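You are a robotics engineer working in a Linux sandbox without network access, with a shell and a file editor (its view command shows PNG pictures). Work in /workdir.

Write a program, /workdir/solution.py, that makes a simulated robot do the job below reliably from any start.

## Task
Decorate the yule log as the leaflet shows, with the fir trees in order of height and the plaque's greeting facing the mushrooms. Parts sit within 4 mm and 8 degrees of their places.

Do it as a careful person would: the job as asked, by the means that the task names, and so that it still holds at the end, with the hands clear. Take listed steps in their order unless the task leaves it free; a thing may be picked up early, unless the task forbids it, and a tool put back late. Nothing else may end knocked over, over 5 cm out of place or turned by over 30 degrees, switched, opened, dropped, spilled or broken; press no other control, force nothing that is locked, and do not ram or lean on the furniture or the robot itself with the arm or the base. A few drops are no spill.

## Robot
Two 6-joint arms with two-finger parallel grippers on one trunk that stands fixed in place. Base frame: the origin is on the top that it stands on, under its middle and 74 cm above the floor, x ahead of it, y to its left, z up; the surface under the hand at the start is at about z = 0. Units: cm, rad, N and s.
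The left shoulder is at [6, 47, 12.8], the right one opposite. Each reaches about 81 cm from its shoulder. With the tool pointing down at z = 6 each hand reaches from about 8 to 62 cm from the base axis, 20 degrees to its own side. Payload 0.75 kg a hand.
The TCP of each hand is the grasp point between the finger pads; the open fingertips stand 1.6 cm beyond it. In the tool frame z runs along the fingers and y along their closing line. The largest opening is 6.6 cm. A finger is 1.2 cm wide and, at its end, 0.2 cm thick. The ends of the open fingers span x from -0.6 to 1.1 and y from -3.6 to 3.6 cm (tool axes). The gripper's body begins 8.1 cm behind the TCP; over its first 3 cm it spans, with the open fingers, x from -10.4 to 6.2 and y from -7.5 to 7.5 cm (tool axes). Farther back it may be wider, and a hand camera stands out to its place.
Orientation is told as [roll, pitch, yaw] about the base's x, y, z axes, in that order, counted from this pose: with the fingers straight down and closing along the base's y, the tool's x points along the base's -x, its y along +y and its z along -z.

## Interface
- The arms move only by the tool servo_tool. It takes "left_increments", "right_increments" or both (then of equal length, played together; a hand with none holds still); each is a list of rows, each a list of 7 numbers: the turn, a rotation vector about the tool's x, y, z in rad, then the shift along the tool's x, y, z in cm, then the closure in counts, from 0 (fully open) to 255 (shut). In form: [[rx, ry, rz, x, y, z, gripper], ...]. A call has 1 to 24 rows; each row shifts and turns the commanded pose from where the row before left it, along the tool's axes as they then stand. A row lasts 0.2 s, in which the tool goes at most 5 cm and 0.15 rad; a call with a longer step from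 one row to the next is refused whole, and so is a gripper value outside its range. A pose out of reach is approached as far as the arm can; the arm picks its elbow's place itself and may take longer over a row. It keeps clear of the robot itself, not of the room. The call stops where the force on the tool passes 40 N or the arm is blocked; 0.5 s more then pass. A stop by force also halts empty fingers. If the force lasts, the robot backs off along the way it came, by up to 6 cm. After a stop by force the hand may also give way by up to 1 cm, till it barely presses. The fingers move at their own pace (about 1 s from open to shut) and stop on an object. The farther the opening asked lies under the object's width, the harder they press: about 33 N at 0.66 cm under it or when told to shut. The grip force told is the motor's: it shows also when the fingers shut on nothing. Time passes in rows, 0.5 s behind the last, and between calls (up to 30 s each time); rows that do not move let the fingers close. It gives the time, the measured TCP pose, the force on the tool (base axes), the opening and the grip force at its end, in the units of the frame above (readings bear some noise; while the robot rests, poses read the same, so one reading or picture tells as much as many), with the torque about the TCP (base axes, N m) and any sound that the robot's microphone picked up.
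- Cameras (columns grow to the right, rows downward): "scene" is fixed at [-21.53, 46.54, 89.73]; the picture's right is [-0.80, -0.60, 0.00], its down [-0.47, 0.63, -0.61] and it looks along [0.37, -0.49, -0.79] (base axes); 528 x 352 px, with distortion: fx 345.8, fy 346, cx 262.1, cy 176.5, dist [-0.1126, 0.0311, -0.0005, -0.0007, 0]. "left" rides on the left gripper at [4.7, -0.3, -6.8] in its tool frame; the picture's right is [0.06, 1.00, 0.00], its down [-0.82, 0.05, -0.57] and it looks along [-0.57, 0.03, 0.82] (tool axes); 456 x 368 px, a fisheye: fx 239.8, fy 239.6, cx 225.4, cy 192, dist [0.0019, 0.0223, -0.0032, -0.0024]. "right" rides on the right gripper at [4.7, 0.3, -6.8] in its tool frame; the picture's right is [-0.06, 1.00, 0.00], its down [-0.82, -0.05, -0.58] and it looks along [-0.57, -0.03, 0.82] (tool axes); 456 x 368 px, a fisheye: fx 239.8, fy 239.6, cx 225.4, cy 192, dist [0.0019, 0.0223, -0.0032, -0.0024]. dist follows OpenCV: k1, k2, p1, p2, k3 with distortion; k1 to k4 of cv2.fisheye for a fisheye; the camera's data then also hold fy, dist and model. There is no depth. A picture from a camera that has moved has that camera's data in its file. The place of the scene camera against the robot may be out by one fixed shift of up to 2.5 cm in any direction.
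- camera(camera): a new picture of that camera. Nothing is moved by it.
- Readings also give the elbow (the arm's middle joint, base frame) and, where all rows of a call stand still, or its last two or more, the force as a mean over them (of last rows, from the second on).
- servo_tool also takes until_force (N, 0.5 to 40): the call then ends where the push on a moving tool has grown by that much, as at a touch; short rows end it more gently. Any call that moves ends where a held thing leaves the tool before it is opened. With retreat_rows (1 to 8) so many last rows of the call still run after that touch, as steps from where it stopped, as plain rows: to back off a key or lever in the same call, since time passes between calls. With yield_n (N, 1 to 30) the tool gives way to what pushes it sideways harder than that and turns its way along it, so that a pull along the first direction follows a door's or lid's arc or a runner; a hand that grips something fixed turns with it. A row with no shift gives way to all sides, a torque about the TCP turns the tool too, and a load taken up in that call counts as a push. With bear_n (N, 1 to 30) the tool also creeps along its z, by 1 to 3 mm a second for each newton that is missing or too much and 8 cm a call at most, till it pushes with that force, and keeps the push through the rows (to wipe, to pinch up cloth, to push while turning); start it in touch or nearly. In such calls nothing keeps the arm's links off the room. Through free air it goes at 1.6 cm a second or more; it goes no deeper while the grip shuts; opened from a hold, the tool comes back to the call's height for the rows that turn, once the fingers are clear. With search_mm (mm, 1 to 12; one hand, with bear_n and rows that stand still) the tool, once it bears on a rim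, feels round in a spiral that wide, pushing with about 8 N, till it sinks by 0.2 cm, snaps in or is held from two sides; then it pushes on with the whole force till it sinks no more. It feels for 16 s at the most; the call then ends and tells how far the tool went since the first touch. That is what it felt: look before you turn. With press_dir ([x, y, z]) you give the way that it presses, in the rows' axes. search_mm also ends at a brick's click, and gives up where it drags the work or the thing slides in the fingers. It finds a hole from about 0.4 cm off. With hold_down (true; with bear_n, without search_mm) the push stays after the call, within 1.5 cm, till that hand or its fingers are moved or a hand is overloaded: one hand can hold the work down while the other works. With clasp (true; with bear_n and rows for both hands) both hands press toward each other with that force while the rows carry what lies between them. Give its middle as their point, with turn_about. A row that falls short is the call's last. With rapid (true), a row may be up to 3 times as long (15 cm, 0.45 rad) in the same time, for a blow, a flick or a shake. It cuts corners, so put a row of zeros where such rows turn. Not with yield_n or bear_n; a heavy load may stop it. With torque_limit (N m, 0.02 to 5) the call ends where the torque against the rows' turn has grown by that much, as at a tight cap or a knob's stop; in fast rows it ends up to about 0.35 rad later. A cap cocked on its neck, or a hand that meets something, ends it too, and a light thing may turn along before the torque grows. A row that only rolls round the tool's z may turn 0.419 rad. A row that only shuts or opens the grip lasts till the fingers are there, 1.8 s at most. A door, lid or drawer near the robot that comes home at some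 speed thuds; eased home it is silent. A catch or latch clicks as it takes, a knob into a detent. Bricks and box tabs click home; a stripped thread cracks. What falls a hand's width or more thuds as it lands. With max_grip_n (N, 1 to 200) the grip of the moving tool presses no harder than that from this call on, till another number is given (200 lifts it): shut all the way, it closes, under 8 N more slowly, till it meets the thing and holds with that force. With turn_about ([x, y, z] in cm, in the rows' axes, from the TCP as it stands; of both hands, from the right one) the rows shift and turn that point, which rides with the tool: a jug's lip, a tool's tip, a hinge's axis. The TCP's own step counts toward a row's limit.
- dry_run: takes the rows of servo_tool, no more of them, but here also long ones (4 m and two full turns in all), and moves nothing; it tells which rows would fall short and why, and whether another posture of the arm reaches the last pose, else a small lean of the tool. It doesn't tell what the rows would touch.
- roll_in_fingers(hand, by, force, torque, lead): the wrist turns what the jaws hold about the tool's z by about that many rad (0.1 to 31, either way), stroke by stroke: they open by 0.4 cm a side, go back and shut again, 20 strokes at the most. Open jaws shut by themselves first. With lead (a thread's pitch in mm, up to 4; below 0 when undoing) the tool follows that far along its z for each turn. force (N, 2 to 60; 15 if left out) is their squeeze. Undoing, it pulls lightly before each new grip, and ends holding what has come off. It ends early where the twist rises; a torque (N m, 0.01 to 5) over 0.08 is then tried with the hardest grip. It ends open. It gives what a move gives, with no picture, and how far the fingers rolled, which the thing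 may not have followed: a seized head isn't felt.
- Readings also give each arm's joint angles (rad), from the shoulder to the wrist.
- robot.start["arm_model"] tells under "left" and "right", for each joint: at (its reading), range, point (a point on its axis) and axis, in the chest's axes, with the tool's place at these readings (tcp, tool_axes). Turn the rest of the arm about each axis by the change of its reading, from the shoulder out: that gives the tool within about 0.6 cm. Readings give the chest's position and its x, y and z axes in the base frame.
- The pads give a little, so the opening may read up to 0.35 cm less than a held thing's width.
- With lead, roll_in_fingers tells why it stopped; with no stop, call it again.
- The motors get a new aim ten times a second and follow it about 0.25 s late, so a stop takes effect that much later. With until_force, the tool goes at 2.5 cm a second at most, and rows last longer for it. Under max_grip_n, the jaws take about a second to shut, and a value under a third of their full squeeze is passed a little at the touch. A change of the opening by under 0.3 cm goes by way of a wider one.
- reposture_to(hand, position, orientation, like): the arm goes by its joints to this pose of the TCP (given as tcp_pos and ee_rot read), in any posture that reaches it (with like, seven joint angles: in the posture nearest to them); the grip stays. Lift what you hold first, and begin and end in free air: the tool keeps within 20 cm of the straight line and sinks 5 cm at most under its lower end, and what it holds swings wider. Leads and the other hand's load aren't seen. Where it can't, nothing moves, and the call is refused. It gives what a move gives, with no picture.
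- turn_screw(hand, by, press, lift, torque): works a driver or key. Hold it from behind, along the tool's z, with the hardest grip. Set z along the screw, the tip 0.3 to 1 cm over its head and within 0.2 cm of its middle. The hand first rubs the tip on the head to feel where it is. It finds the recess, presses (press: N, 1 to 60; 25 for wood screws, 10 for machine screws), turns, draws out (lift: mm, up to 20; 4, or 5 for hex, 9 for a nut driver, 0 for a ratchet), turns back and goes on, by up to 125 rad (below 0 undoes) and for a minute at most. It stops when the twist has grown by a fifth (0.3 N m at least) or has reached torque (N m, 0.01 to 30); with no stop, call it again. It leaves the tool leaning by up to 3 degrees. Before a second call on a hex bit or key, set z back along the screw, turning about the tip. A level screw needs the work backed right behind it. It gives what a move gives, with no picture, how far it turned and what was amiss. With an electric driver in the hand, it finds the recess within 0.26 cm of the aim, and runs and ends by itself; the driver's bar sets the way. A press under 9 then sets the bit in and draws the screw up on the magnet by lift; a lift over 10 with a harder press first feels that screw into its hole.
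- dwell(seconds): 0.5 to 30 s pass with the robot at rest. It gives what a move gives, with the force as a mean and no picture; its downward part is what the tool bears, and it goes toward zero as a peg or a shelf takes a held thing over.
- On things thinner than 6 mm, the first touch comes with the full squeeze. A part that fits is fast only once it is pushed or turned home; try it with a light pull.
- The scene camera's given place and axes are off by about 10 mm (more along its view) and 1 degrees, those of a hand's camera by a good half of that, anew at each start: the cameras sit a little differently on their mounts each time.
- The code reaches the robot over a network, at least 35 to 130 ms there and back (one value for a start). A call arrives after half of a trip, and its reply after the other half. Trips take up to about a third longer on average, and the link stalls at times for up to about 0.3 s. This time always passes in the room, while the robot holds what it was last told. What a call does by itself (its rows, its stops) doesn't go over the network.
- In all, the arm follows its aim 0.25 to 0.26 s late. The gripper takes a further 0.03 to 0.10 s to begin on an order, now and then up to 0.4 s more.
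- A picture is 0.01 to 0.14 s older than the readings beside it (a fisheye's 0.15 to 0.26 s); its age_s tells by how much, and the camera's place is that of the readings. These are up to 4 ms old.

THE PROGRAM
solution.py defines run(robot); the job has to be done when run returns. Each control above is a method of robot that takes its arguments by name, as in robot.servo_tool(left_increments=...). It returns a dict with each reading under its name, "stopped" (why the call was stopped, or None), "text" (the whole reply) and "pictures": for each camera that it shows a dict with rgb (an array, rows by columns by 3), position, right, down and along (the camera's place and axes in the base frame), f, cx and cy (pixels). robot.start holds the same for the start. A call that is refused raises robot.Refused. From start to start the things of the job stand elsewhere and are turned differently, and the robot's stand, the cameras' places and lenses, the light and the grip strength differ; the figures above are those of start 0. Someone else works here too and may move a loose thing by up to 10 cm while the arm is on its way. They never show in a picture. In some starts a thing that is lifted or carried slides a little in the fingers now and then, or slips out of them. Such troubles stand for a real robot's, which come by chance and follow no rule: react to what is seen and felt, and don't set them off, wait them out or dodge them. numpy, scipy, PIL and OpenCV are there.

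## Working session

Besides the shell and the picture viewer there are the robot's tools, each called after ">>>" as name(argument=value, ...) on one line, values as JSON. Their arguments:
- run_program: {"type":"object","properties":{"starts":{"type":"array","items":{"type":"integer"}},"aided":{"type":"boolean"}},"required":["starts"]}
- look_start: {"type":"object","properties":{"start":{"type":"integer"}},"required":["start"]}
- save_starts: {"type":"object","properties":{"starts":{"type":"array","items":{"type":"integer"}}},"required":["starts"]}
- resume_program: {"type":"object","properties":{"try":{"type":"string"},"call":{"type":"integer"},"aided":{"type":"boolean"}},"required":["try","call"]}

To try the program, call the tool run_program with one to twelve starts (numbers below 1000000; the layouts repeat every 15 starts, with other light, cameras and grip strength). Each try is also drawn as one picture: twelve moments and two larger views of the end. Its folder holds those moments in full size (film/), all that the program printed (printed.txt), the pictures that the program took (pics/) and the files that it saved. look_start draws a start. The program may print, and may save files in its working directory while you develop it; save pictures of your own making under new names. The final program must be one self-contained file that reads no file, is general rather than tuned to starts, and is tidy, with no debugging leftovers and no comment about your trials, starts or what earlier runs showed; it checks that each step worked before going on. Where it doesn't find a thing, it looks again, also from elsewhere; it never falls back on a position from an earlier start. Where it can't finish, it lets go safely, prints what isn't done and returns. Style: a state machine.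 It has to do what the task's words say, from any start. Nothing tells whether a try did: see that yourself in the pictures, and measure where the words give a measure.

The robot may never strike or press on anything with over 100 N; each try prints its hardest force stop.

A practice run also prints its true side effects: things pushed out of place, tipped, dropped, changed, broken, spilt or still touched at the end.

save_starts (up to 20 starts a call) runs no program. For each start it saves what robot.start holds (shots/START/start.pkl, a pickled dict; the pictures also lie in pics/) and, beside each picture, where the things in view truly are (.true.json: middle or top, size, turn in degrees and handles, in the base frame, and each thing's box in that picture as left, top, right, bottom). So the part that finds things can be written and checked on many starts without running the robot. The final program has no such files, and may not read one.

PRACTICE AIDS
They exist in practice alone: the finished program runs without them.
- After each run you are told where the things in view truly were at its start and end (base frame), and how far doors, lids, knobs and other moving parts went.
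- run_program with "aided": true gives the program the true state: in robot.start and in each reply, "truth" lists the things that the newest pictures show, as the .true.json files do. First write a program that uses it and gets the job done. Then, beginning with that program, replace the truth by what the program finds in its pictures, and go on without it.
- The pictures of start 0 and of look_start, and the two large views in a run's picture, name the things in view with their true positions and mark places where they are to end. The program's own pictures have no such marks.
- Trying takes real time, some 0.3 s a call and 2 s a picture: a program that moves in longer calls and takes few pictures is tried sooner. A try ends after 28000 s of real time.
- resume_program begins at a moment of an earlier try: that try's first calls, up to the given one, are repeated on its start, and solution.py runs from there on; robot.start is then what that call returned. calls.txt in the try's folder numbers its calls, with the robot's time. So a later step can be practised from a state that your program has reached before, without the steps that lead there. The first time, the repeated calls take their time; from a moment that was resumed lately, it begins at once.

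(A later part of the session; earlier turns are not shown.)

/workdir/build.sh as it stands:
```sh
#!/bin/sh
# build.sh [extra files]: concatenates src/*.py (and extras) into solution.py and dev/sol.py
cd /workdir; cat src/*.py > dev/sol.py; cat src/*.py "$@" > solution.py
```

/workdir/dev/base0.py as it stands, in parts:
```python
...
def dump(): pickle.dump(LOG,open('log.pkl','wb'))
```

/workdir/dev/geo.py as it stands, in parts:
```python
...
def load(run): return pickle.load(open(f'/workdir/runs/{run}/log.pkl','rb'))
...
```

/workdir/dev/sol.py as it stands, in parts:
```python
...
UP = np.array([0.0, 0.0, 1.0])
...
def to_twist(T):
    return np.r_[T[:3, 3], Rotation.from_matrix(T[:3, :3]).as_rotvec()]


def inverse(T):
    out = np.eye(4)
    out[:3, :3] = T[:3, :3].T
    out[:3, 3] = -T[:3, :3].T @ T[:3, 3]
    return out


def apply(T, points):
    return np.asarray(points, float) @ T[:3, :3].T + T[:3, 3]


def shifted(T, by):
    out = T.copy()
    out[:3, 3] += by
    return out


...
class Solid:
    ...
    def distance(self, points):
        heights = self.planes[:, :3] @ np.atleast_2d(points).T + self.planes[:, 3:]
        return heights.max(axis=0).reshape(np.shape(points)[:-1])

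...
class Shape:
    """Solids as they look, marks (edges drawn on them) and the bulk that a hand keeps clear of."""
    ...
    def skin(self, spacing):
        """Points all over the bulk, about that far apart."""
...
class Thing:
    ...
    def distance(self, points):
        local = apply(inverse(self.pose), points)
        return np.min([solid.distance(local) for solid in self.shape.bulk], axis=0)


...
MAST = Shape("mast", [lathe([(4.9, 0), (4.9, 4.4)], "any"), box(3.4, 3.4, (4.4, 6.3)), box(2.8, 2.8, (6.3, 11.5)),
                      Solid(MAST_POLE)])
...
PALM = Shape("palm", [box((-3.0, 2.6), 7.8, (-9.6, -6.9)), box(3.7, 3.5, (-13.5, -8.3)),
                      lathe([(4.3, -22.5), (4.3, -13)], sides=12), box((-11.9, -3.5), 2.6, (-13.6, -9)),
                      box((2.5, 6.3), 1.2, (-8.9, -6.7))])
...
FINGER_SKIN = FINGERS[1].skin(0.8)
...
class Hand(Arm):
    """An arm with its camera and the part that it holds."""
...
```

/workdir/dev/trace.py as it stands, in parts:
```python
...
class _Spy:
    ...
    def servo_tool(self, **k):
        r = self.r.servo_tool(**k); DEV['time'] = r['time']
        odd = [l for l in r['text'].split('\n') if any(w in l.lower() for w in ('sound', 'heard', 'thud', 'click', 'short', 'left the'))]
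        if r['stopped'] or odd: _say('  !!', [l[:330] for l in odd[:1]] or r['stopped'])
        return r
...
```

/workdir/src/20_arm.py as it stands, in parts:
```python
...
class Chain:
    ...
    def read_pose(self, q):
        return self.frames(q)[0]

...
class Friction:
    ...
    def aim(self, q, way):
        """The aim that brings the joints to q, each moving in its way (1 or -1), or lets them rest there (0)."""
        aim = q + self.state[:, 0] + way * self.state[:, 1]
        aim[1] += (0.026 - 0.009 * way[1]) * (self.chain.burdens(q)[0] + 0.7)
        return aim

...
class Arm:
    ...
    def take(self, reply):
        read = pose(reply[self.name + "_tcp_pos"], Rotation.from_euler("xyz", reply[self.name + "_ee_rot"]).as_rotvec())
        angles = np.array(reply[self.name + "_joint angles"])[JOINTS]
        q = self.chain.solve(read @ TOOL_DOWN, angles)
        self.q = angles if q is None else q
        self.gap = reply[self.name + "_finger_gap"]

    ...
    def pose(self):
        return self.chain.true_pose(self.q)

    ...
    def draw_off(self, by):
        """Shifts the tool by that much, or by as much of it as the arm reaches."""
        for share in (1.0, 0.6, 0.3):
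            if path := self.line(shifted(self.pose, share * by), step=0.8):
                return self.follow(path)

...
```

```bash
cd /workdir; cat src/60_job.py; cat dev/trace.py dev/skip.py dev/lib.py dev/show.py dev/ed.py
```

```text
# ---------------------------------------------------------------- the job

WIDE_VIEWS = [(18, 36, 28, -70, -10), (14, 22, 28, -90, -10), (17, 14, 25, 0, 5), (12, 28, 24, 0, -5)]
LOG_VIEWS = [(18, 8, 24, -90, -5), (19, -2, 24, -170, -5), (15, 4, 22, -10, 0), (18, 4, 19, -70, 22)]
SURVEY_SHIFTS = [(0, 0, 0, 0, 0), (2, 2, 1, 20, 0), (-1, 4, 2, 10, 5)]
SEARCH_PLACES = [(x, y, 2.0) for x in (6, 20, 33) for y in (-36, -20, 0, 20, 36)]
NUDGES = [(0, 0, 0), (0, 0, 0), (0.1, 0, 0), (-0.1, 0, 0), (0, 0.08, 0), (0, -0.08, 0), (0.2, 0, 0), (-0.2, 0, 0)]
MOST_TROUBLES, MOST_INSPECTIONS = 7, 3


class Job(Bench):
    """The state machine. Each state is a method that returns the next one; trouble leads to recover."""

    def __init__(self, robot):
        super().__init__(robot)
        self.pictures, self.sightings = [], []
        self.surveys, self.inspections, self.troubles = 0, 0, 0
        self.seat, self.part, self.moves, self.origin = None, None, [], None
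        self.nudges, self.last_seen = [], np.array(SEARCH_PLACES[0])
        self.read_plaque = None

    def survey(self):
        """Looks over the bench from high up, calibrates cameras and arms on the log, and finds all things."""
        wide, close = (np.add(views, SURVEY_SHIFTS[self.surveys]) for views in (WIDE_VIEWS, LOG_VIEWS))
        self.surveys += 1
        for hand in self.hands:
            hand.sweep(wide[0])
        for hand in self.hands:
            pictures = [hand.sweep(view) for view in (*wide[:2], *close, *wide[2:])]
            self.pictures += pictures
            if not any(picture.eye is hand.eye for picture, _ in self.sightings):
                hand.eye.calibrate(pictures)
            self.sightings += sight_log(pictures[2:-2])
        if all(sum(picture.eye is hand.eye for picture, _ in self.sightings) >= 3 for hand in self.hands):
            self.log.pose = calibrate(self.sightings)
            for picture in self.pictures:
                picture.refresh()
            self.mast.pose, self.leaflet = find_mast(self.pictures), find_leaflet(self.pictures, self.log)
            self.take_stock(self.pictures, KINDS)
        if self.surveys < len(SURVEY_SHIFTS) and (not self.leaflet or any(self.lacking(shape) > 0 for shape in KINDS)):
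            return self.survey
        return self.choose if self.leaflet else self.finish

    def choose(self):
        """Picks the next seat of the leaflet's current step, a part for it and the grips."""
        seats = next((seats for step in self.steps if (seats := [seat for seat in step if not seat.part])), None)
        if seats is None:
            return self.inspect
        if self.troubles > MOST_TROUBLES:
            return self.finish
        self.seat, self.part, self.moves = seats[0], None, []
        if self.lacking(self.seat.shape) > 0:
            return self.search
        parts = [part for part in self.loose if part.shape is self.seat.shape]
        if self.seat.shape is PLAQUE and self.read_plaque is not parts[0]:
            return self.read
        self.seat, self.part, self.moves = self.plan(parts, seats)
        if not self.moves:
            self.loose.remove(self.part)
            self.last_seen = self.part.middle
            raise Trouble(f"no grip brings the {self.seat.name} to its place")
        return self.fetch

    def search(self):
        """Looks for a missing part: first where it was last seen, then ever farther from there."""
        shape = self.seat.shape
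        places = sorted(SEARCH_PLACES, key=lambda place: np.linalg.norm(place - self.last_seen))
        for place in (self.last_seen, *places):
            pictures = self.look_at(np.r_[place[:2], 2.0], np.add((0, 120, 240), 40 * self.troubles), 10, 16)
            if pictures:
                self.take_stock(pictures, [shape])
            if self.lacking(shape) <= 0:
                return self.choose
        self.troubles += 3
        raise Trouble(f"a {shape.kind} is nowhere to be seen")

    def read(self):
        """Finds out which face of the plaque bears the greeting."""
        plaque = next(part for part in self.loose if part.shape is PLAQUE)
        headings = np.degrees(yaw_of(plaque.pose)) + np.array([90, -90]) + 25 * (self.troubles % 3 - 1) * bool(self.troubles)
        side = greeting_side(self.look_at(plaque.middle, headings, 35, 8), plaque, self.things(plaque))
        if side is None:
            self.loose.remove(plaque)
            self.last_seen = plaque.middle
            raise Trouble("the plaque's greeting cannot be made out")
        plaque.pose = plaque.pose @ flat_pose(0, 0, np.pi * (side > 0))
        self.read_plaque = plaque
        return self.choose

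    def fetch(self):
        """Comes over the part, corrects by two pictures, grips it and lifts it clear."""
        move, part = self.moves[0], self.part
        hand, kind = move.hand, KINDS[part.shape]
        part.pose, self.last_seen = move.source, part.middle
        self.rest(self.other(hand))
        self.travel(hand, shifted(part.pose @ move.grip, LOOK_HEIGHT * UP))
        hand.set_gap(kind.open_gap)
        self.loose.remove(part)
        for reach, height in ((1.25, 1.5), (0.0, 0.0)):
            fit = refit(hand.look(), part, self.things(), reach, (0.4, 0.4, 0.2, 0.004, 0.004, 0.02))
            if not fit.holds(10, 0.55):
                raise Trouble(f"the {part.shape.kind} is not where it was")
            part.pose = upright(fit.pose, fit.pose[2, 3])
            hand.settle(shifted(part.pose @ move.grip, height * UP))
        hand.grasp(part, self.things())
        self.origin = hand, part.pose
        hand.go(shifted(hand.pose, (kind.depth + 1.2) * UP), step=0.7)
        return self.hand_over if len(self.moves) > 1 else self.carry

    def hand_over(self):
        """Passes the part to the other hand, in the air."""
        giver, taker = (move.hand for move in self.moves)
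        kind, taken = KINDS[self.part.shape], self.moves[1].grip
        self.travel(giver, giver.putting(self.moves[0].target))
        giver.see_load(giver.look(), self.things())
        part = giver.carried()
        others = self.things() + body_of(giver.chain, giver.q, giver.gap)
        taker.set_gap(kind.open_gap)
        self.travel(taker, part.pose @ taken @ DRAWN_BACK)
        for back in (1.5, 0.0):
            fit = Fit(taker.look(), part, (0.6, 0.4, 0.3, 0.015, 0.01, 0.015), (14, 10, 6, 4, 3, 2), others,
                      plain=True)
            if not fit.holds(10, 0.5):
                raise Trouble("the part is not seen in the other hand")
            part.pose = fit.pose
            taker.settle(part.pose @ taken @ pose((0, 0, -back)))
        taker.grasp(part, others)
        giver.let_go(kind.open_gap)
        giver.go(giver.pose @ DRAWN_BACK, step=1.5)
        self.moves.pop(0)
        self.rest(giver)
        return self.carry

    def carry(self):
        """Brings the part to just above its seat."""
        move, seat = self.moves[0], self.seat
        hand, kind = move.hand, KINDS[seat.shape]
        seat.local = seat.local @ flat_pose(0, 0, yaw_of(move.target) - yaw_of(seat.pose))
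        entering = kind.entering(move.grip)
        for _ in range(3):
            aim = seat.pose
            self.travel(hand, hand.putting(shifted(aim, seat.aside) @ entering, kind.depth + HOVER))
            self.aim_at_seat(hand)
            if np.linalg.norm(move.target[:2, 3] - aim[:2, 3]) < 1.5:
                break
        hand.go(hand.putting(move.target @ entering, kind.depth + 1.0), step=0.6)
        self.nudges = list(NUDGES)
        return self.insert

    def aim_at_seat(self, hand):
        picture = hand.look()
        hand.see_load(picture, self.things())
        target = self.see_seat(picture, self.seat, [hand.carried()])
        if target is None:
            raise Trouble(f"the {self.seat.anchor.shape.kind} is not where it was")
        self.moves[0].target = target

    def insert(self):
        """Lowers the part into its seat; where it is held up, lifts it, looks and tries again."""
        move, seat = self.moves[0], self.seat
        hand, kind = move.hand, KINDS[seat.shape]
        entering = kind.entering(move.grip)
        hand.go(hand.putting(move.target @ entering, kind.depth + 0.6), step=0.4)
        self.aim_at_seat(hand)
        target = shifted(move.target, hand.pose[:3, :3] @ self.nudges.pop(0) * (1, 1, 0) - 0.05 * seat.aside)
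        hand.poise(target @ entering, kind.depth + 0.25)
        sunk = kind.depth - 0.6
        if not kind.half or hand.lower(target @ entering, sunk) < 0.33:
            if kind.half:
                for inward, lean in ((-0.1, 1.0), (-0.17, 0.4), (-0.2, 0.0)):
                    hand.go(hand.putting(target @ kind.entering(move.grip, inward, lean), sunk), step=0.2, free=False)
                target = target @ kind.entering(move.grip, -0.05, 0.0)
            if hand.lower(target, -0.3) < 0.58:
                return self.release
        if not self.nudges:
            raise Trouble(f"the {seat.name} does not go in")
        return self.insert

    def release(self):
        """Lets go of the part and rises clear of it."""
        hand, seat = self.moves[0].hand, self.seat
        hand.let_go(KINDS[seat.shape].loose_gap)
        self.part.pose, seat.part = seat.pose, self.part
        if seat not in self.seats:
            self.loose.append(self.part)
            self.troubles += 1
        hand.draw_off(LOOK_HEIGHT * UP)
        return self.verify if seat in self.seats else self.choose

    def verify(self):
        """Sees that the part sits in its place; in doubt it looks from elsewhere."""
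        if not self.sits(self.seat, [self.moves[0].hand.look()]):
            self.recheck(self.seat)
        self.troubles, self.shunned = 0, []
        return self.choose

    def sits(self, seat, pictures):
        """Whether the pictures, each counted by how much of a placed part it should show, have it in its place."""
        vote, middle = 0, (0, 0, seat.shape.height / 2)
        for picture in pictures:
            if (place := self.see_seat(picture, seat)) is not None:
                part, others = Thing(seat.shape, place), self.things(seat.part)
                fit = fit_either(picture, part, others, part.pose, IN_PLACE, OUT_OF_PLACE)
                off = inverse(part.pose) @ fit.pose
                good = (fit.cover() > 0.8 and Fit(picture, Thing(seat.shape, fit.pose), IN_PLACE, (2,), others).holds(6, 0.4)
                        and np.linalg.norm(apply(off, middle) - middle) < 0.36 and lean_of(off) < np.radians(6))
                vote += fit.expected if good else -fit.expected
        return vote >= 10

    def recheck(self, seat):
        if not self.sits(seat, self.look_at(seat.part.middle, (0, 70, -70), 25, 9)):
            self.last_seen, seat.part = seat.part.middle, None
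            raise Trouble(f"the {seat.name} does not sit in its place")

    def inspect(self):
        """Looks the finished log over."""
        self.inspections += 1
        if self.inspections > MOST_INSPECTIONS:
            return self.finish
        pictures = [picture for y in (7, -7) for picture in
                    self.look_at(apply(self.log.pose, (-1, y, 5)), [np.degrees(yaw_of(self.log.pose)) - 6 * y], 20, 15)]
        covered = [seat for seat in self.seats if seat.shape is STEM]
        for seat in self.seats:
            if seat not in covered and not self.sits(seat, pictures):
                self.recheck(seat)
        return self.finish

    def recover(self):
        """After trouble: frees the hands and draws them back, so that the step can begin anew."""
        self.troubles += 1
        if self.troubles > MOST_TROUBLES:
            return self.finish
        if self.moves:
            move = self.moves[0]
            self.shunned.append((move.hand, (move.target if move.hand.load else move.source) @ move.grip))
            self.moves = []
        self.free_hands()
        return self.choose if self.leaflet else self.survey

    def free_hands(self):
        for hand in self.hands:
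            if hand.load and not hand.holds():
                self.last_seen, hand.load = hand.carried().middle, None
        for hand in sorted(self.hands, key=lambda hand: bool(hand.load)):
            if hand.load:
                self.set_down(hand)
            hand.let_go(min(hand.gap + 1.0, FULL_GAP))
            if self.other(hand).load and self.other(hand).carried().distance(hand.pose[:3, 3]) < LOOK_HEIGHT:
                hand.draw_off(-LOOK_HEIGHT * hand.pose[:3, 2])
            elif hand.pose[2, 3] < 14:
                hand.draw_off(LOOK_HEIGHT * UP + hand.way_out())
            self.rest(hand)

    def set_down(self, hand):
        """Puts the held part back where it was taken from, or else on a free spot of the table."""
        part = hand.carried()
        depth = KINDS[part.shape].depth
        planner = Planner(hand.chain, self.things(), hand.gap + 1)
        spots = [flat_pose(x, y, yaw_of(part.pose)) for x in range(2, 34, 4) for y in range(-40, 41, 4)]
        spots = sorted((T for T in spots if free_of(T[:3, 3], self.things(), part.shape.radius + 2)),
                       key=lambda T: np.linalg.norm(T[:3, 3] - part.middle))
        for spot in ([self.origin[1]] if self.origin[0] is hand else []) + spots:
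            if planner.stance(hand.putting(spot), hand.putting(spot, LOOK_HEIGHT)) < np.inf:
                if part.middle[2] < 14:
                    hand.draw_off((depth + 1) * UP)
                self.travel(hand, hand.putting(spot, depth + HOVER))
                hand.poise(spot, depth + 0.3)
                hand.lower(spot, -0.2)
                self.loose.append(Thing(part.shape, spot))
                return

    def finish(self):
        """Leaves the hands empty and clear, and says what is not done."""
        for _ in range(2):
            with contextlib.suppress(Trouble):
                self.free_hands()
                break
        undone = [seat.name for seat in self.seats if not seat.part]
        print("Not done: " + ", ".join(undone) if undone else "The yule log is decorated.")
        return None


def run(robot):
    job = Job(robot)
    state = job.survey
    while state:
        try:
            state = state()
        except (Trouble, robot.Refused) as trouble:
            print(f"{state.__name__}: {trouble}")
            state = None if state == job.finish else job.recover


# ---- dev tracing
import pickle, traceback, time
DEV = dict(pics=[], log=[], job=None, moves=[], time=0, state='', truth={})
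def _say(*a):
    s = ' '.join(str(x) for x in a); DEV['log'].append(s)
np.set_printoptions(precision=2, suppress=True, linewidth=200)
class _Spy:
    def __init__(self, robot): self.r = robot; self.last = None
    def __getattr__(self, k): return getattr(self.r, k)
    def camera(self, **k): self.last = self.r.camera(**k); return self.last
    def servo_tool(self, **k):
        r = self.r.servo_tool(**k); DEV['time'] = r['time']
        odd = [l for l in r['text'].split('\n') if any(w in l.lower() for w in ('sound', 'heard', 'thud', 'click', 'short', 'left the'))]
        if r['stopped'] or odd: _say('  !!', [l[:330] for l in odd[:1]] or r['stopped'])
        return r
_look0 = Hand.look
def _look(self):
    p = _look0(self); r = self.robot.last; d = r["pictures"][self.name]; j = DEV['job']
    p.number = len(DEV['pics'])
    DEV['pics'].append(dict(data=d, hand=self.name, q=self.q.copy(), aim=self.aim.copy(), gap=self.gap, truth=r.get('truth'), state=DEV['state'], seat=j.seat.name if j.seat else None,
                            things=[(_shape_name(t.shape), t.pose.copy()) for t in j.things()], load=self.load and (_shape_name(self.load.shape), self.load.pose.copy()),
                            other=(j.other(self).q.copy(), j.other(self).gap), fits=[]))
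    msg = f'  pic {p.number} {self.name} tcp {self.pose[:3,3]} gap {self.gap}'
    if r.get('truth') and j.part is not None:
        c = self.carried().middle if self.load else j.part.middle
        t = min(r['truth'], key=lambda x: np.linalg.norm(np.array(x['centre']) - c))
        lg = [x for x in r['truth'] if x['name'] == 'yule log']
        if lg: DEV['truth']['log'] = flat_pose(*lg[0]['centre'][:2], np.radians(lg[0]['yaw'] + 90))
        msg += f" believed {c} truth {t['name'].split()[-1]} {t['centre']} yaw {t['yaw']} tilt {t['tilt']}"
        if DEV['state'] not in ('fetch', 'views', 'hand_over', 'survey') and 'log' in DEV['truth']: msg += f" onlog {apply(inverse(DEV['truth']['log']), t['centre'])}"
    if DEV['state'] != 'survey': _say(msg)
    return p
Hand.look = _look
def _shape_name(s):
    for k, v in globals().items():
        if v is s: return k
    return f'TREES[{TREES.index(s)}]'
_fit = Fit.__init__
def _fit2(self, picture, thing, *a, **k):
    _fit(self, picture, thing, *a, **k)
    if hasattr(picture, 'number') and DEV['state'] not in ('survey',) and thing.shape.kind != 'finger edges':
        DEV['pics'][picture.number]['fits'].append((_shape_name(thing.shape), self.pose.copy()))
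        _say(f'    fit {thing.shape.kind} {self.matched}/{self.expected} mm {10*self.twist[:3]} deg {np.degrees(self.twist[3:])}')
Fit.__init__ = _fit2
_follow = Arm.follow
def _follow2(self, path, *a, **k):
    before = self.pose; q0 = self.q.copy(); st = self.friction.state.copy()
    try: _follow(self, path, *a, **k)
    finally:
        g = self.chain.true_pose(path[-1]); n = self.pose
        DEV['moves'].append((self.name, q0, np.array(path), self.q.copy(), st, k.get('free', a[0] if a else True), bool(self.load), DEV['state']))
        if DEV['state'] != 'survey': _say(f'  move {self.name} {len(path)} by {g[:3,3]-before[:3,3]} miss mm {10*(n[:3,3]-g[:3,3])} deg {np.degrees(np.linalg.norm(to_twist(inverse(g)@n)[3:])):.1f}')
Arm.follow = _follow2
_aim = Job.aim_at_seat
def _aim2(self, hand):
    _aim(self, hand); c = hand.carried(); T = self.seat.local @ inverse(self.moves[0].target) @ c.pose
    _say(f"    => onlog {apply(T, [0, 0, c.shape.height / 2])} lean {np.degrees(lean_of(T)):.1f}")
Job.aim_at_seat = _aim2
_lett = lettering
def lettering(*a):
    r = _lett(*a); _say('    lettering', a[2], r); return r
def run(robot):
    job = DEV['job'] = Job(_Spy(robot)); state = job.survey; t0 = time.process_time()
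    try:
        while state:
            DEV['state'] = state.__name__; _say('==', state.__name__, job.seat.name if job.seat else '', f'cpu {time.process_time()-t0:.0f} t', DEV['time'])
            try: state = state()
            except (Trouble, robot.Refused) as e:
                _say('## TROUBLE', state.__name__, job.seat.name if job.seat else '', e); print(state.__name__, job.seat.name if job.seat else '', str(e)[-45:])
                state = None if state == job.finish else job.recover
    except Exception:
        _say(traceback.format_exc()); print(traceback.format_exc()[-200:])
    open('trace.txt', 'w').write('\n'.join(DEV['log']) + '\n')
    pickle.dump(dict(start=robot.start, pics=DEV['pics'], moves=DEV['moves'], cal={h.name: (h.eye.mount, h.eye.gain, h.chain.calibration) for h in job.hands}), open('log.pkl', 'wb'))
def _skip(self):
    _say('## SKIP', self.seat.name); print('skip', self.seat.name)
    self.seat.part = Thing(self.seat.shape, flat_pose(0, 0, 0, -50)); self.troubles = 0; self.shunned = []
    return self.choose
def search(self):
    pictures = self.look_at(np.r_[self.last_seen[:2], 2.0], (0, 120, 240), 10, 16)
    r = self.hands[0].robot.camera(camera='scene'); _say('  truth', [(x['name'].split()[-1], x['centre'], x['yaw'], x['tilt']) for x in r['truth'] if self.seat.shape.kind in x['name']])
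    if pictures: self.take_stock(pictures, [self.seat.shape])
    if self.lacking(self.seat.shape) <= 0 and self.troubles < 3: return self.choose
    return _skip(self)
Job.search = search
def inspect(self, old=Job.inspect):
    self.seats = [s for s in self.seats if s.part.pose[2, 3] > -1]
    return old(self)
Job.inspect = inspect
import pickle,warnings,sys,time;sys.path.insert(0,'/workdir/dev')
from sol import *
import sol
from geo import grid
np.set_printoptions(precision=2,suppress=True,linewidth=170)
def overlay(p,things,box=None,s=1,others=(),reach=3,hidden=True,text='',gamma=.75):
    if box is None: box=(0,0,456,368)
    if len(box)==3:
        c=p.project(np.array(box[0]));box=(int(np.clip(c[0]-box[1],0,456-2*box[1])),int(np.clip(c[1]-box[2],0,368-2*box[2])),box[1],box[2]);box=(box[0],box[1],box[0]+2*box[2],box[1]+2*box[3])
    im=np.clip(255*(np.clip(p.raw*p.eye.gain/255,0,1))**gamma,0,255).astype(np.uint8)
    im=cv2.resize(np.ascontiguousarray(im[box[1]:box[3],box[0]:box[2],::-1]),None,fx=s,fy=s,interpolation=cv2.INTER_CUBIC)
    for t in things:
        e=Edges(p,t,[o for o in list(things)+list(others) if o is not t],hidden=hidden);d,f=e.measure(reach)
        for u,dd,ff in zip(e.pixels,d,f):
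            cv2.circle(im,tuple(np.round(((u-box[:2]+.5)*s-.5)*16).astype(int).tolist()),int(16*(.6 if s<2 else 1.1)),(255,255,0) if ff and abs(dd)<1.3 else (0,140,255) if ff else (255,0,255),-1,cv2.LINE_AA,4)
    cv2.putText(im,text,(2,11),0,.4,(0,255,255))
    return im
def survey(s,run='007'):
    st,L=pickle.load(open(f'/workdir/runs/{run}_start{s}/log.pkl','rb'))
    eyes={c:Eye(c,Chain(st,c)) for c in('left','right')};P={c:[] for c in eyes};truth={}
    for t,c,r,l in L:
        p=Picture(r['pictures'][c],eyes[c],l['q'],l['gap']);p.tag=t;p.truth=r['truth'];P[c].append(p)
        for x in r['truth']: truth[(x['name'],tuple(x['centre']))]=x
    return eyes,P,list(truth.values())
from scipy.spatial import cKDTree
def allpts(shape,eye,sp):
    P=[s.outline(eye,sp)[0] for s in shape.solids if s.colour]
    if shape.marks:P.append(shape.marks[0].astype(float))
    return np.vstack(P)
def bundle(build,G,keys,views,reaches=(3,3,2,2,2),prior=.5):
    """views: dicts p,pose(prior),spread,others; x=twist"""
    for v in views: v.setdefault('x',np.zeros(6))
    for h in reaches:
        sh=build(G);alt=[build({**G,k:G[k]+2e-3}) for k in keys];nk=len(keys);A=np.eye(nk)/prior**2;b=np.zeros(nk);rs=[]
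        for v in views:
            p=v['p'];mv=lambda x:v['pose']@from_twist(x);T=mv(v['x']);e=Edges(p,Thing(sh,T),v.get('others',()),spacing=3.);d,f=e.measure(h)
            if f.sum()<8: v['K']=None;continue
            X,n,r=e.points[f].astype(float),e.normals[f],-d[f];eye=apply(inverse(T),p.pose[:3,3]);u=e.pixels[f];J=[]
            for a in alt:
                Y=allpts(a,eye,3/p.focal[0]);dd,i=cKDTree(Y).query(X);J.append(np.where(dd<.03,((p.project(apply(T,Y[i]))-u)*n).sum(1)/2e-3,0))
            J=np.array(J).T;K=np.array([((p.project(apply(mv(v['x']+1e-5*a),X))-u)*n).sum(1)/1e-5 for a in np.eye(6)]).T
            w=1/(1+(r/max(h/4,.5))**2);S=1/np.square(v['spread']);H=np.linalg.inv(K.T@(K*w[:,None])+np.diag(S));B=J.T@(K*w[:,None]);g=-K.T@(w*r)-S*v['x']
            A+=J.T@(J*w[:,None])-B@H@B.T;b+=-J.T@(w*r)-B@H@g;v['K']=(H,B,g);rs.append(r)
        x=np.linalg.solve(A,b)
        for k,dx in zip(keys,x):G[k]+=dx
        for v in views:
            if v['K']: H,B,g=v['K'];v['x']=v['x']+H@(g-B.T@x)
    sd=np.sqrt(np.diag(np.linalg.inv(A)))
    print('med',round(np.median(abs(np.concatenate(rs))),3),' '.join(f'{k}={G[k]:.3f}({s:.3f})' for k,s in zip(keys,sd)))
def calibrated(s):
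    eyes,P,tr=survey(s);C=pickle.load(open('/workdir/dev/cal.pkl','rb'))[s]
    for c,e in eyes.items():
        e.mount,e.gain,e.chain.calibration=C[c]
        for p in P[c]:p.refresh()
    return eyes,P,tr,C['log']
def true_things(tr):
    out=[]
    for x in tr:
        n=x['name'];c=x['centre'];y=np.radians(x['yaw']);z=x['foot_top_z'][0]
        sh={'chocolate end plate':PLATE,'greeting plaque':PLAQUE,'tall fir tree':TREES[0],'medium fir tree':TREES[1],'small fir tree':TREES[2],'mushroom stem':STEM,'mushroom cap':CAP,'yule log':LOG,'tree block':BLOCK,'chocolate rack':RACK,'yule log leaflet':LEAFLET}[n]
        T=flat_pose(c[0],c[1],y+(0 if sh is PLAQUE else np.pi/2),z)
        if sh is LEAFLET:T=T@pose((-6.8,0,0))
        out.append(Thing(sh,T))
    return out
def oldrun(run,s):
    eyes,P,tr,lg=calibrated(s);out=[]
    for d in pickle.load(open(f'/workdir/runs/{run}/log.pkl','rb')):
        c=d[1]
        if c=='scene' or len(d)<4 or not d[3]:continue
        e=eyes[c];r=d[3];read=pose(r[c+"_tcp_pos"],Rotation.from_euler("xyz",r[c+"_ee_rot"]).as_rotvec())
        q=e.chain.solve(read@TOOL_DOWN,np.array(r[c+"_joint angles"])[JOINTS]);p=Picture(d[2]['pictures'][c],e,q,r[c+'_finger_gap']);p.tag=d[0];out.append(p)
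    return out,true_things(tr)
def wire(im,p,t,box=(0,0),s=1,col=(0,255,0)):
    eye=apply(inverse(t.pose),p.pose[:3,3])
    for so in t.shape.solids:
        for u in p.project(apply(t.pose,so.outline(eye,3/240/s)[0])):
            if abs(u).max()<600: cv2.circle(im,tuple(np.round((u-box[:2]+.5)*s-.5).astype(int).tolist()),0 if s<2 else 1,col,-1)
    return im
import json,glob
def layout(s):
    st=pickle.load(open(f'/workdir/shots/{s}/start.pkl','rb'));seen={}
    for f in glob.glob(f'/workdir/shots/{s}/pics/*.true.json'):
        d=json.load(open(f))
        for x in (d if isinstance(d,list) else d.get('things',d)): seen[(x['name'],tuple(x['centre']))]=x
    return st,true_things(seen.values())
def trace(run):
    D=pickle.load(open(glob.glob(f'/workdir/runs/{run}*/log.pkl')[0],'rb'));st=D['start'];eyes={c:Eye(c,Chain(st,c)) for c in('left','right')};out=[]
    for c,e in eyes.items(): e.mount,e.gain,e.chain.calibration=D['cal'][c]
    for d in D['pics']:
        p=Picture(d['data'],eyes[d['hand']],d['q'],d['gap']);p.d=d;p.things=[Thing(eval(n),T) for n,T in d['things']];p.fits=[Thing(eval(n),T) for n,T in d['fits']]
        p.load=d['load'] and Thing(eval(d['load'][0]),p.tool@d['load'][1]);out.append(p)
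    return out
def sheet(ims,cols,name='a'):
    h=max(i.shape[0] for i in ims);w=max(i.shape[1] for i in ims);M=np.zeros((-(-len(ims)//cols)*h,cols*w,3),np.uint8)
    for k,i in enumerate(ims):M[k//cols*h:k//cols*h+i.shape[0],k%cols*w:k%cols*w+i.shape[1]]=i
    cv2.imwrite(f'/workdir/view/{name}.png',M)
def boxwire(im,p,T,solid,box,s,col=(0,255,0)):
    c=apply(T,solid.corners)
    for a,b in solid.ends:
        u=(p.project(np.linspace(c[a],c[b],12))-box[:2]+.5)*s-.5
        cv2.polylines(im,[np.round(u*16).astype(np.int32)],False,col,1,cv2.LINE_AA,4)
    return im
def plot(series,size=230,step=5,title=''):
    im=np.full((size,size,3),255,np.uint8);X=np.concatenate([s[0] for s in series]);Y=np.concatenate([s[1] for s in series]);lo=np.array([X.min(),Y.min()]);sp=np.array([np.ptp(X),np.ptp(Y)])+1e-9
    f=lambda x,y:(int(8+(x-lo[0])/sp[0]*(size-16)),int(size-8-(y-lo[1])/sp[1]*(size-16)))
    for g in np.arange(-200,200,step):
        c=(120,)*3 if g==0 else (225,)*3;cv2.line(im,(f(g,0)[0],0),(f(g,0)[0],size),c);cv2.line(im,(0,f(0,g)[1]),(size,f(0,g)[1]),c)
    for x,y,col,line in series:
        P=[f(a,b) for a,b in zip(x,y)]
        for u in P:cv2.circle(im,u,2,col,-1)
        if line:cv2.polylines(im,[np.array(P)],False,col,1,cv2.LINE_AA)
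    cv2.putText(im,title,(3,12),0,.4,(0,0,0));cv2.rectangle(im,(0,0),(size-1,size-1),(0,0,0));return im
def topview(things,extra=(),s=8,axes=(1,0),size=(110,56)):
    "map seen from above: y to the left, x up"
    im=np.full((size[1]*s,size[0]*s,3),255,np.uint8)
    def px(P):
        return np.round(np.c_[size[0]/2-P[:,1],48-P[:,0]]*s).astype(np.int32)
    for t,col in [(t,(0,0,0)) for t in things]+[(t,(0,0,255)) for t in extra]:
        for so in t.shape.bulk: cv2.polylines(im,[cv2.convexHull(px(apply(t.pose,so.corners)))],True,col,1,cv2.LINE_AA)
    return im
def held():
    seqs,ver,cal=pickle.load(open('/workdir/dev/held.pkl','rb'));eyes={}
    for name,(st,C) in cal.items():
        for c in('left','right'):
            e=eyes[name,c]=Eye(c,Chain(st,c));e.mount,e.gain,e.chain.calibration=C[c]
    def pic(item):
        name,n,d=item;p=Picture(d['data'],eyes[name,d['hand']],d['q'],d['gap']);p.d=d;p.tag=f'{name[-2:]}/{n}';p.things=[Thing(eval(k),T) for k,T in d['things']];p.fits=[Thing(eval(k),T) for k,T in d['fits']]
        return p
    return seqs,ver,pic
# show.py run cols scale x0,y0,x1,y1|full  n n n ... (negative n: no overlay)
from lib import *
P=trace(sys.argv[1]);box=None if sys.argv[4]=='full' else tuple(map(int,sys.argv[4].split(',')));s=float(sys.argv[3])
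sheet([overlay(P[abs(n)],P[n].fits if n>=0 else [],box,s,text=f"{abs(n)} {P[abs(n)].d['state']}") for n in map(int,sys.argv[5:])],int(sys.argv[2]))
def sub(f,a,b):
    f='/workdir/'+f;s=open(f).read();assert s.count(a)==1,(f,a,s.count(a));open(f,'w').write(s.replace(a,b))
def cut(f,a,b,new):
    "replace from a up to (not including) b"
    f='/workdir/'+f;s=open(f).read();assert s.count(a)==1,(f,a,s.count(a));i=s.index(a);j=len(s) if b is None else s.index(b,i+1);open(f,'w').write(s[:i]+new+s[j:])
```

```bash
cd /workdir; ls runs/020_start55; grep -n "TROUBLE\|!!" runs/020_start55/trace.txt | head -8 | cut -c1-400; wc -l runs/020_start55/calls.txt; tail -22 runs/020_start55/calls.txt | cut -c1-200
```

```text
calls.txt
film
film.png
log.pkl
pics
printed.txt
solution.py
trace.txt
511:  !! ["left hand out of reach, approached as far as the arm can: row 7 (row 7: the arm would meet the robot's body; short by 0.5 cm and 0.017 rad)"]
513:## TROUBLE fetch right stem the left arm was stopped: out of reach
516:  !! ["left hand out of reach, approached as far as the arm can: row 1 (row 1: the arm would meet the robot's body; short by 0.5 cm and 0.017 rad)"]
518:## TROUBLE recover right stem the left arm was stopped: out of reach
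521:  !! ["left hand out of reach, approached as far as the arm can: row 1 (row 1: the arm would meet the robot's body; short by 0.6 cm and 0.017 rad)"]
523:## TROUBLE recover right stem the left arm was stopped: out of reach
526:  !! ["left hand out of reach, approached as far as the arm can: row 1 (row 1: the arm would meet the robot's body; short by 0.6 cm and 0.017 rad)"]
528:## TROUBLE recover right stem the left arm was stopped: out of reach
364 runs/020_start55/calls.txt
343 733.9 s servo_tool
344 735.6 s servo_tool
345 736.4 s servo_tool
346 737.2 s servo_tool
347 739.0 s servo_tool
348 739.8 s servo_tool
349 740.5 s servo_tool
350 742.3 s servo_tool
351 743.1 s servo_tool
352 743.9 s servo_tool
353 745.7 s servo_tool
354 746.5 s servo_tool
355 747.2 s servo_tool
356 749.0 s servo_tool
357 749.8 s servo_tool
358 750.6 s servo_tool
359 752.4 s servo_tool
360 753.2 s servo_tool
361 754.0 s servo_tool
362 755.8 s servo_tool
363 756.6 s servo_tool
364 757.4 s servo_tool
```

```bash
cd /workdir; cat dev/exp9.py | head -60; python3 -c "
import pickle
for f in ('self','self2'):
    d=pickle.load(open(f'dev/{f}.pkl','rb'));print(type(d),len(d));print(str(d[0] if not isinstance(d,dict) else list(d.items())[0])[:700])
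"
```

```text
import pickle,re,time
def run(robot):
    R=Hand(robot,'right');L=Hand(robot,'left');out=[];rng=np.random.default_rng(int(abs(robot.start['right_tcp_pos'][0])*1000))
    for h in (L,R):
        h.go(shifted(h.pose,(-7,0,4)));g=h.viewpoint(*REST);h.follow(h.line(g,h.chain.posture(g)))
    g=tool_pose((20,-20,20),60,0);R.follow(R.line(g,R.chain.posture(g)));t0=time.time();c=R.chain
    def first(Ts,qa):
        P=[c.read_pose(R.aim+(qa-R.aim)*k/5) for k in range(6)]+Ts
        rows=[[*map(float,s[3:]),*map(float,s[:3]),R.closure] for s in (to_twist(inverse(a)@b) for a,b in zip(P,P[1:]))]
        t=robot.dry_run(right_increments=rows)['text'];m=re.match(r"right hand would fall short: rows? (\d+).*would meet",t)
        return int(m[1])-6 if m else None
    for gap in (6.6,4.3,2.8):
      R.set_gap(gap);R.follow([R.q])
      for n in range(220):
        while True:
            head,tilt=rng.uniform(0,360),rng.uniform(-25,55)
            if rng.random()<.7:
                a=rng.uniform(-.3,2.5);way=np.array([np.cos(a),np.sin(a),0]);A=np.array([6,-47,rng.uniform(1.2,9 if n%3 else 18)])+way*27;kind='base'
            else:
                a=rng.uniform(-2,2);way=np.array([np.cos(a),np.sin(a),0]);A=way*20+UP*rng.uniform(1.2,12);kind='mast'
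            TA=tool_pose(A,head,tilt);qa=c.posture(TA)
            if qa is not None: break
        k=first([shifted(TA,-way*1.1*(i+1)) for i in range(18)],qa)
        if k is None or k<0: continue
        k2=first([shifted(TA,-way*(1.1*k+0.1*i)) for i in range(13)],qa)
        if k2 is None or k2<0: continue
        out.append((kind,gap,TA,way,qa,1.1*k+.1*k2-.05))
    print(len(out),time.time()-t0)
    pickle.dump((robot.start,out),open('log.pkl','wb'))
<class 'tuple'> 2
{'stopped': None, 'text': 'time: 0.0\nleft_tcp_pos: [28.03, 7.6, 29.61]\nleft_ee_rot: [0.009, 0.005, -0.002]\nleft_wrist_force: [0.0, -0.1, 0.6]\nleft_moment: [0.04, -0.01, 0.0]\nleft_finger_gap: 6.59\nleft_grip_force: 0.0\nleft_joint angles: [1.061, 0.424, 0.0, 0.738, 0.0, 1.99, 1.059]\nleft_elbow: [14.68, 31.56, 37.6]\nright_tcp_pos: [32.07, -15.27, 28.83]\nright_ee_rot: [-0.007, 0.005, 0.002]\nright_wrist_force: [-0.7, -0.3, 0.2]\nright_moment: [-0.01, 0.0, -0.02]\nright_finger_gap: 6.6\nright_grip_force: 0.0\nright_joint angles: [0.883, 0.218, 0.0, 1.084, 0.0, 1.848, 0.881]\nright_elbow: [14.01, -37.62, 40.84]\nchest position: [0.01, -0.01, 12.81]\nchest axes: [[1.0, 0.0, 0.0], [0.0, 1.0
<class 'tuple'> 2
{'stopped': None, 'text': 'time: 0.0\nleft_tcp_pos: [31.16, 16.54, 23.6]\nleft_ee_rot: [0.009, 0.007, -0.003]\nleft_wrist_force: [0.0, -0.6, 1.4]\nleft_moment: [0.01, 0.08, 0.0]\nleft_finger_gap: 6.58\nleft_grip_force: 0.0\nleft_joint angles: [0.88, 0.131, 0.0, 1.381, 0.0, 1.644, 0.876]\nleft_elbow: [12.22, 39.3, 41.87]\nright_tcp_pos: [27.51, -9.2, 23.57]\nright_ee_rot: [-0.011, 0.007, 0.002]\nright_wrist_force: [-0.2, -1.0, 0.1]\nright_moment: [-0.03, -0.01, 0.01]\nright_finger_gap: 6.6\nright_grip_force: 0.0\nright_joint angles: [1.052, 0.278, 0.0, 1.176, 0.002, 1.7, 1.051]\nright_elbow: [12.94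, -35.06, 40.24]\nchest position: [0.01, 0.01, 12.8]\nchest axes: [[1.0, 0.0004, 0.0], [-0.0004,
```

```bash
cd /workdir; sed -n 496,520p runs/020_start55/trace.txt | cut -c1-220; sed -n 330,343p runs/020_start55/calls.txt
```

```text
  move left 1 by [0. 0. 0.] miss mm [-0.21 -0.03  0.13] deg 0.2
  move left 6 by [ 0.  -0.   4.5] miss mm [-0.95 -0.22 -1.56] deg 0.4
== verify middle stem cpu 92 t 712.1
  pic 71 left tcp [11.44  0.17  7.76] gap 3.12 believed [11.38  0.24  2.44] truth stem [11.2, 0.2, 2.5] yaw -162.0 tilt 0 onlog [-5.3  2.4  2.5]
    fit log 227/258 mm [0.5  0.34 0.65] deg [ 0.46 -0.07  0.44]
    fit stem 27/27 mm [ 0.09 -0.38  0.15] deg [-0.    0.01  0.  ]
    fit stem 27/27 mm [ 0.08 -0.39  0.15] deg [ 0.  0. -0.]
    fit stem 26/26 mm [ 0.08 -0.45  0.41] deg [-0.14 -0.24 -0.03]
    fit stem 25/25 mm [-0.11 -0.45  0.62] deg [-0.16 -0.2  -0.09]
    fit stem 27/27 mm [-0.03 -0.02  0.1 ] deg [-0.04 -0.03  0.  ]
== choose middle stem cpu 92 t 712.1
== fetch right stem cpu 98 t 712.1
  move left 12 by [-9.48  8.05 -0.64] miss mm [ 1.04 -0.59 -0.74] deg 0.7
  pic 72 left tcp [2.07 8.1  7.07] gap 4.24 believed [2.06 8.05 1.64] truth stem [2.0, 8.3, 1.7] yaw 123.0 tilt 0
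    fit stem 44/46 mm [-1.05  0.35 -0.17] deg [-0.02 -0.01  0.02]
  !! ["left hand out of reach, approached as far as the arm can: row 7 (row 7: the arm would meet the robot's body; short by 0.5 cm and 0.017 rad)"]
  move left 2 by [ 0.12  0.23 -2.97] miss mm [ 0.85  0.85 -3.34] deg 0.3
## TROUBLE fetch right stem the left arm was stopped: out of reach
== recover right stem cpu 99 t 726.9
  move left 1 by [0. 0. 0.] miss mm [ 0.01  0.1  -0.2 ] deg 0.0
  !! ["left hand out of reach, approached as far as the arm can: row 1 (row 1: the arm would meet the robot's body; short by 0.5 cm and 0.017 rad)"]
  move left 6 by [-0.  -0.   4.5] miss mm [ -0.    0.1 -45. ] deg 0.0
## TROUBLE recover right stem the left arm was stopped: out of reach
== recover right stem cpu 99 t 730.3
  move left 1 by [0. 0. 0.] miss mm [-0.05  0.11 -0.1 ] deg 0.2
330 708.2 s servo_tool
331 709.2 s servo_tool
332 712.1 s servo_tool
333 712.2 s camera
334 723.9 s servo_tool
335 724.8 s servo_tool
336 724.9 s camera
337 726.9 s servo_tool
338 728.7 s servo_tool
339 729.5 s servo_tool
340 730.3 s servo_tool
341 732.1 s servo_tool
342 733.1 s servo_tool
343 733.9 s servo_tool
```

```bash
cd /workdir; ./build.sh; cd dev; cat > m9.py <<'E'
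from lib import *
rows=[]
for f in glob.glob('/workdir/runs/01[78]_start*/log.pkl'):
    st,out=pickle.load(open(f,'rb'))
    print(f,len(out),len(out[0]))
    for o in out:
        if len(o)==6 and o[0]=='mast':
            kind,gap,TA,way,qa,d=o;T=shifted(TA,-way*d);rows.append((gap,T))
pickle.dump(rows,open('mastrule.pkl','wb'))
M=Thing(MAST);print(len(rows))
pieces=[Shape('x',[s]).skin(.7) for s in PALM.solids]
R=[]
for gap,T in rows:
    fi=FINGER_SKIN+(0,gap/2,0);fi=np.vstack([fi,fi*(1,-1,1)])
    d=[M.distance(apply(T,P)).min() for P in [fi]+pieces];R.append(d)
    P=apply(T,fi);k=M.distance(P).argmin()
    if min(d)>0.25: print(gap,T[:3,3],'tilt',np.degrees(np.arccos(-T[2,2])).round(),np.array(d),fi[k],P[k])
R=np.array(R);print(np.percentile(R.min(1),[0,10,25,50,75,90,100]))
E
python3 m9.py
```

```text
/workdir/runs/017_start0/log.pkl 990 6Traceback (most recent call last):
  File "/workdir/dev/m9.py", line 8, in <module>
    kind,gap,TA,way,qa,d=o;T=shifted(TA,-way*d);rows.append((gap,T))
                                        ~~~~^~
numpy._core._exceptions._UFuncNoLoopError: ufunc 'multiply' did not contain a loop with signature matching types (dtype('float64'), dtype('<U158')) -> None
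```

```bash
cd /workdir/dev; sed -i 's/01\[78\]_start/018_start/' m9.py; python3 m9.py
```

```text
/workdir/runs/018_start0/log.pkl 595 6
/workdir/runs/018_start1/log.pkl 608 6
297
6.6 [ 8.71 -0.87  3.47] tilt 24.0 [0.33 0.77 3.09 4.9  2.79 6.52] [-0.44 -4.42 -0.23] [4.98 1.53 3.86]
6.6 [ 2.82 -3.69  8.81] tilt 34.0 [0.28 3.47 4.21 7.27 1.48 4.99] [-0.18 -3.3   1.62] [ 3.08 -0.24  7.58]
6.6 [-2.14 -7.03  3.71] tilt 17.0 [0.39 1.2  1.23 3.7  0.54 5.58] [-1.51  3.59 -1.77] [-3.79 -3.71  5.84]
6.6 [ 6.63 -4.91  5.67] tilt 7.0 [0.51 1.3  2.56 5.56 6.37 1.81] [ 2.7 -3.8 -4. ] [ 2.54 -3.31  9.96]
4.3 [-3.14 -7.19  5.6 ] tilt 47.0 [0.5  4.1  4.45 6.7  2.5  6.3 ] [-0.18  2.15  1.62] [-2.53 -4.75  4.64]
4.3 [ 3.07 -7.12  4.82] tilt 11.0 [0.64 0.98 2.16 4.51 7.61 0.8 ] [ 0.6  -2.87  0.53] [ 0.61 -5.48  4.41]
4.3 [ 1.2  -8.26  3.04] tilt 37.0 [0.28 1.86 2.77 4.5  2.59 5.62] [-1.21 -3.73 -1.15] [ 2.11 -4.64  4.68]
4.3 [ 0.75 -7.21  3.57] tilt 11.0 [0.55 0.92 1.19 3.66 0.32 5.46] [-1.21  3.73 -1.15] [-2.34 -4.9   4.93]
2.8 [16.04  7.37  4.7 ] tilt 48.0 [5.27 2.61 3.09 3.03 5.12 4.98] [ 2.2 -4.4 -6.3] [8.94 4.8  7.32]
2.8 [14.92 -0.99  8.84] tilt 51.0 [4.41 0.98 1.35 2.27 6.32 2.05] [ 2.31 -4.1  -5.79] [ 7.72 -1.64 10.71]
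2.8 [ 5.46 -3.43  3.35] tilt 53.0 [0.29 4.34 5.05 8.14 3.89 7.44] [-0.18 -1.4   1.62] [ 4.94 -1.51  2.53]
2.8 [ 4.3  -5.33  4.82] tilt 47.0 [0.47 4.58 5.26 7.93 4.14 7.42] [-0.18  1.4   1.62] [ 2.48 -4.73  3.84]
6.6 [ 7.8 -0.9  4.6] tilt 27.0 [0.35 1.82 2.64 5.21 2.81 6.9 ] [-1.21  4.88 -1.15] [ 3.75 -3.68  6.17]
6.6 [ 6.45 -4.98  2.02] tilt 15.0 [0.5  1.68 1.56 3.66 0.6  5.43] [-1.21  4.88 -1.15] [ 1.5  -5.17  3.45]
4.3 [ 4.61 -4.37  4.88] tilt 14.0 [0.62 1.48 1.97 5.51 5.93 0.71] [ 0.82 -2.15  1.62] [ 2.24 -5.03  3.51]
4.3 [16.53  5.6  11.32] tilt 54.0 [6.4  3.24 3.04 3.79 8.06 3.73] [ 2.2  -5.15 -6.3 ] [ 9.2   1.9  13.23]
4.3 [ 7.25 -2.74  4.7 ] tilt 24.0 [0.38 1.92 2.28 5.33 6.06 1.88] [ 1.4  -3.61 -1.1 ] [ 3.69 -3.78  6.26]
[-2.33 -1.47 -1.11 -0.78 -0.45  0.08  3.04]
```

```bash
cd /workdir; cat > dev/exp10.py <<'E'

import pickle
def run(robot):
    D=pickle.load(open('/workdir/runs/020_start55/log.pkl','rb'));now=robot.start
    class Fake:
        start=D['start']
        def __getattr__(s,k): return getattr(robot,k)
    h=Hand(Fake(),'left');h.take(now);h.aim=h.q.copy();h.closure=91
    T=h.chain.read_pose(h.q);print(T[:3,3])
    def dry(by):
        G=shifted(T,np.array(by,float));s=to_twist(inverse(T)@G)
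        t=robot.dry_run(left_increments=[[*map(float,s[3:]),*map(float,s[:3]),91]])['text'];print(by,t[:150])
    for by in [(0,0,0),(0,0,.3),(0,0,1),(0,0,2),(0,0,4),(0,.1,0),(0,.3,0),(0,1,0),(0,1,2),(.3,0,0),(-.3,0,0),(0,-.3,0),(0,0,-.5),(0,0,-2)]: dry(by)
E
./build.sh dev/exp10.py
```

```text
(no output)
```

>>> resume_program(try="020_start55", call=337, aided=true)

```text
start 55: the program ran to its end; ended at 728 s after 14 calls; force stops 0; side effects: none; picture: runs/021_start55/film.png
truly, at the start (base frame, cm): chocolate end plate middle [16.1, 32.0, 4.6], turned -90.0 degrees; chocolate end plate middle [16.1, 26.5, 4.6], turned -90.0 degrees; greeting plaque middle [16.2, 21.0, 2.7], turned 0.0 degrees; tall fir tree middle [19.9, -32.5, 4.8], turned 90.0 degrees; medium fir tree middle [19.8, -39.1, 4.3], turned 90.0 degrees; small fir tree middle [19.9, -25.9, 3.9], turned 90.0 degrees; mushroom stem middle [5.8, 31.3, 1.7], turned 111.0 degrees; mushroom cap middle [2.1, -17.8, 0.9], turned 110.0 degrees; mushroom stem middle [1.1, 18.9, 1.7], turned 78.0 degrees; mushroom cap middle [2.4, -30.3, 0.9], turned 60.0 degrees; mushroom stem middle [2.0, 8.3, 1.7], turned 123.0 degrees; mushroom cap middle [11.1, -34.8, 0.9], turned 94.0 degrees; yule log leaflet middle [35.4, 1.6, 14.5], turned -90.0 degrees; yule log middle [16.5, -2.2, 3.8], turned -90.0 degrees; chocolate rack middle [16.1, 26.5, 0.9], turned -90.0 degrees; tree block middle [19.9, -32.5, 1.5], turned -90.0 degrees
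truly, at the end (base frame, cm): chocolate end plate middle [19.2, -15.0, 4.8], turned -90.0 degrees; chocolate end plate middle [19.0, 10.6, 4.8], turned -90.0 degrees; greeting plaque middle [19.2, -9.5, 8.5], turned -90.0 degrees; tall fir tree middle [19.1, 7.1, 9.4], turned -89.0 degrees; medium fir tree middle [19.1, 2.0, 8.9], turned -50.0 degrees; small fir tree middle [19.1, -2.5, 8.5], turned 39.0 degrees; mushroom cap middle [2.1, -17.8, 0.9], turned 110.0 degrees; mushroom cap middle [2.4, -30.3, 0.9], turned 60.0 degrees; mushroom stem middle [2.0, 8.3, 1.7], turned 123.0 degrees; mushroom cap middle [11.1, -34.8, 0.9], turned 94.0 degrees; yule log middle [16.5, -2.2, 3.8], turned -90.0 degrees; chocolate rack middle [16.1, 26.5, 0.9], turned -90.0 degrees; tree block middle [19.9, -32.5, 1.5], turned -90.0 degrees; yule log leaflet middle [35.4, 1.6, 14.5], turned -90.0 degrees
[1.35001087 7.53000633 3.7399966 ]
(0, 0, 0) every row is in reach
(0, 0, 0.3) every row is in reach
(0, 0, 1) every row is in reach
(0, 0, 2) every row is in reach
(0, 0, 4) every row is in reach
(0, 0.1, 0) every row is in reach
(0, 0.3, 0) every row is in reach
(0, 1, 0) every row is in reach
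(0, 1, 2) every row is in reach
(0.3, 0, 0) every row is in reach
(-0.3, 0, 0) every row is in reach
(0, -0.3, 0) every row is in reach
(0, 0, -0.5) every row is in reach
(0, 0, -2) every row is in reach
```

```bash
cd /workdir; cat > dev/exp10.py <<'E'

import pickle
def run(robot):
    np.set_printoptions(precision=3,suppress=True)
    D=pickle.load(open('/workdir/runs/020_start55/log.pkl','rb'));now=robot.start
    class Fake:
        start=D['start']
        def __getattr__(s,k): return getattr(robot,k)
    h=Hand(Fake(),'left');h.take(now);h.aim=h.q.copy();h.closure=90
    h.eye.mount,h.eye.gain,h.chain.calibration=D['cal']['left']
    T=h.chain.read_pose(h.q);print(T[:3,3],h.q)
    def dry(G,tag):
        s=to_twist(inverse(T)@G)
        t=robot.dry_run(left_increments=[[*map(float,s[3:]),*map(float,s[:3]),90]])['text'];print(tag,'ok' if 'every' in t else t[28:130])
    for way in ([0,0,0,0,0,0],[0,-1,0,0,0,0],[0,1,0,0,0,0]):
        a=h.friction.aim(h.q,np.array(way));G=h.chain.read_pose(a);dry(G,(way,G[:3,3]-T[:3,3]))
    for by in [(0,-.6,0),(0,-1,0),(.6,0,0),(1,0,0),(-.6,0,0),(-1,0,0),(0,-.4,.5),(0,-.4,1.5)]: dry(shifted(T,np.array(by,float)),by)
    for k in range(3):
        for s in (-1,1): dry(pose(T[:3,3],np.eye(3)[k]*s*.03)@shifted(T,-T[:3,3]),('turn',k,s))
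    try: h.draw_off(4.5*UP)
    except Trouble as e: print(e)
    print(h.chain.read_pose(h.q)[:3,3])
    G=shifted(h.chain.read_pose(h.q),(0,1,1));s=to_twist(inverse(h.chain.read_pose(h.q))@G)
    r=robot.servo_tool(left_increments=[[*map(float,s[3:]),*map(float,s[:3]),90]]);print(r['text'][:200],r['left_tcp_pos'])
E
./build.sh dev/exp10.py
```

```text
(no output)
```

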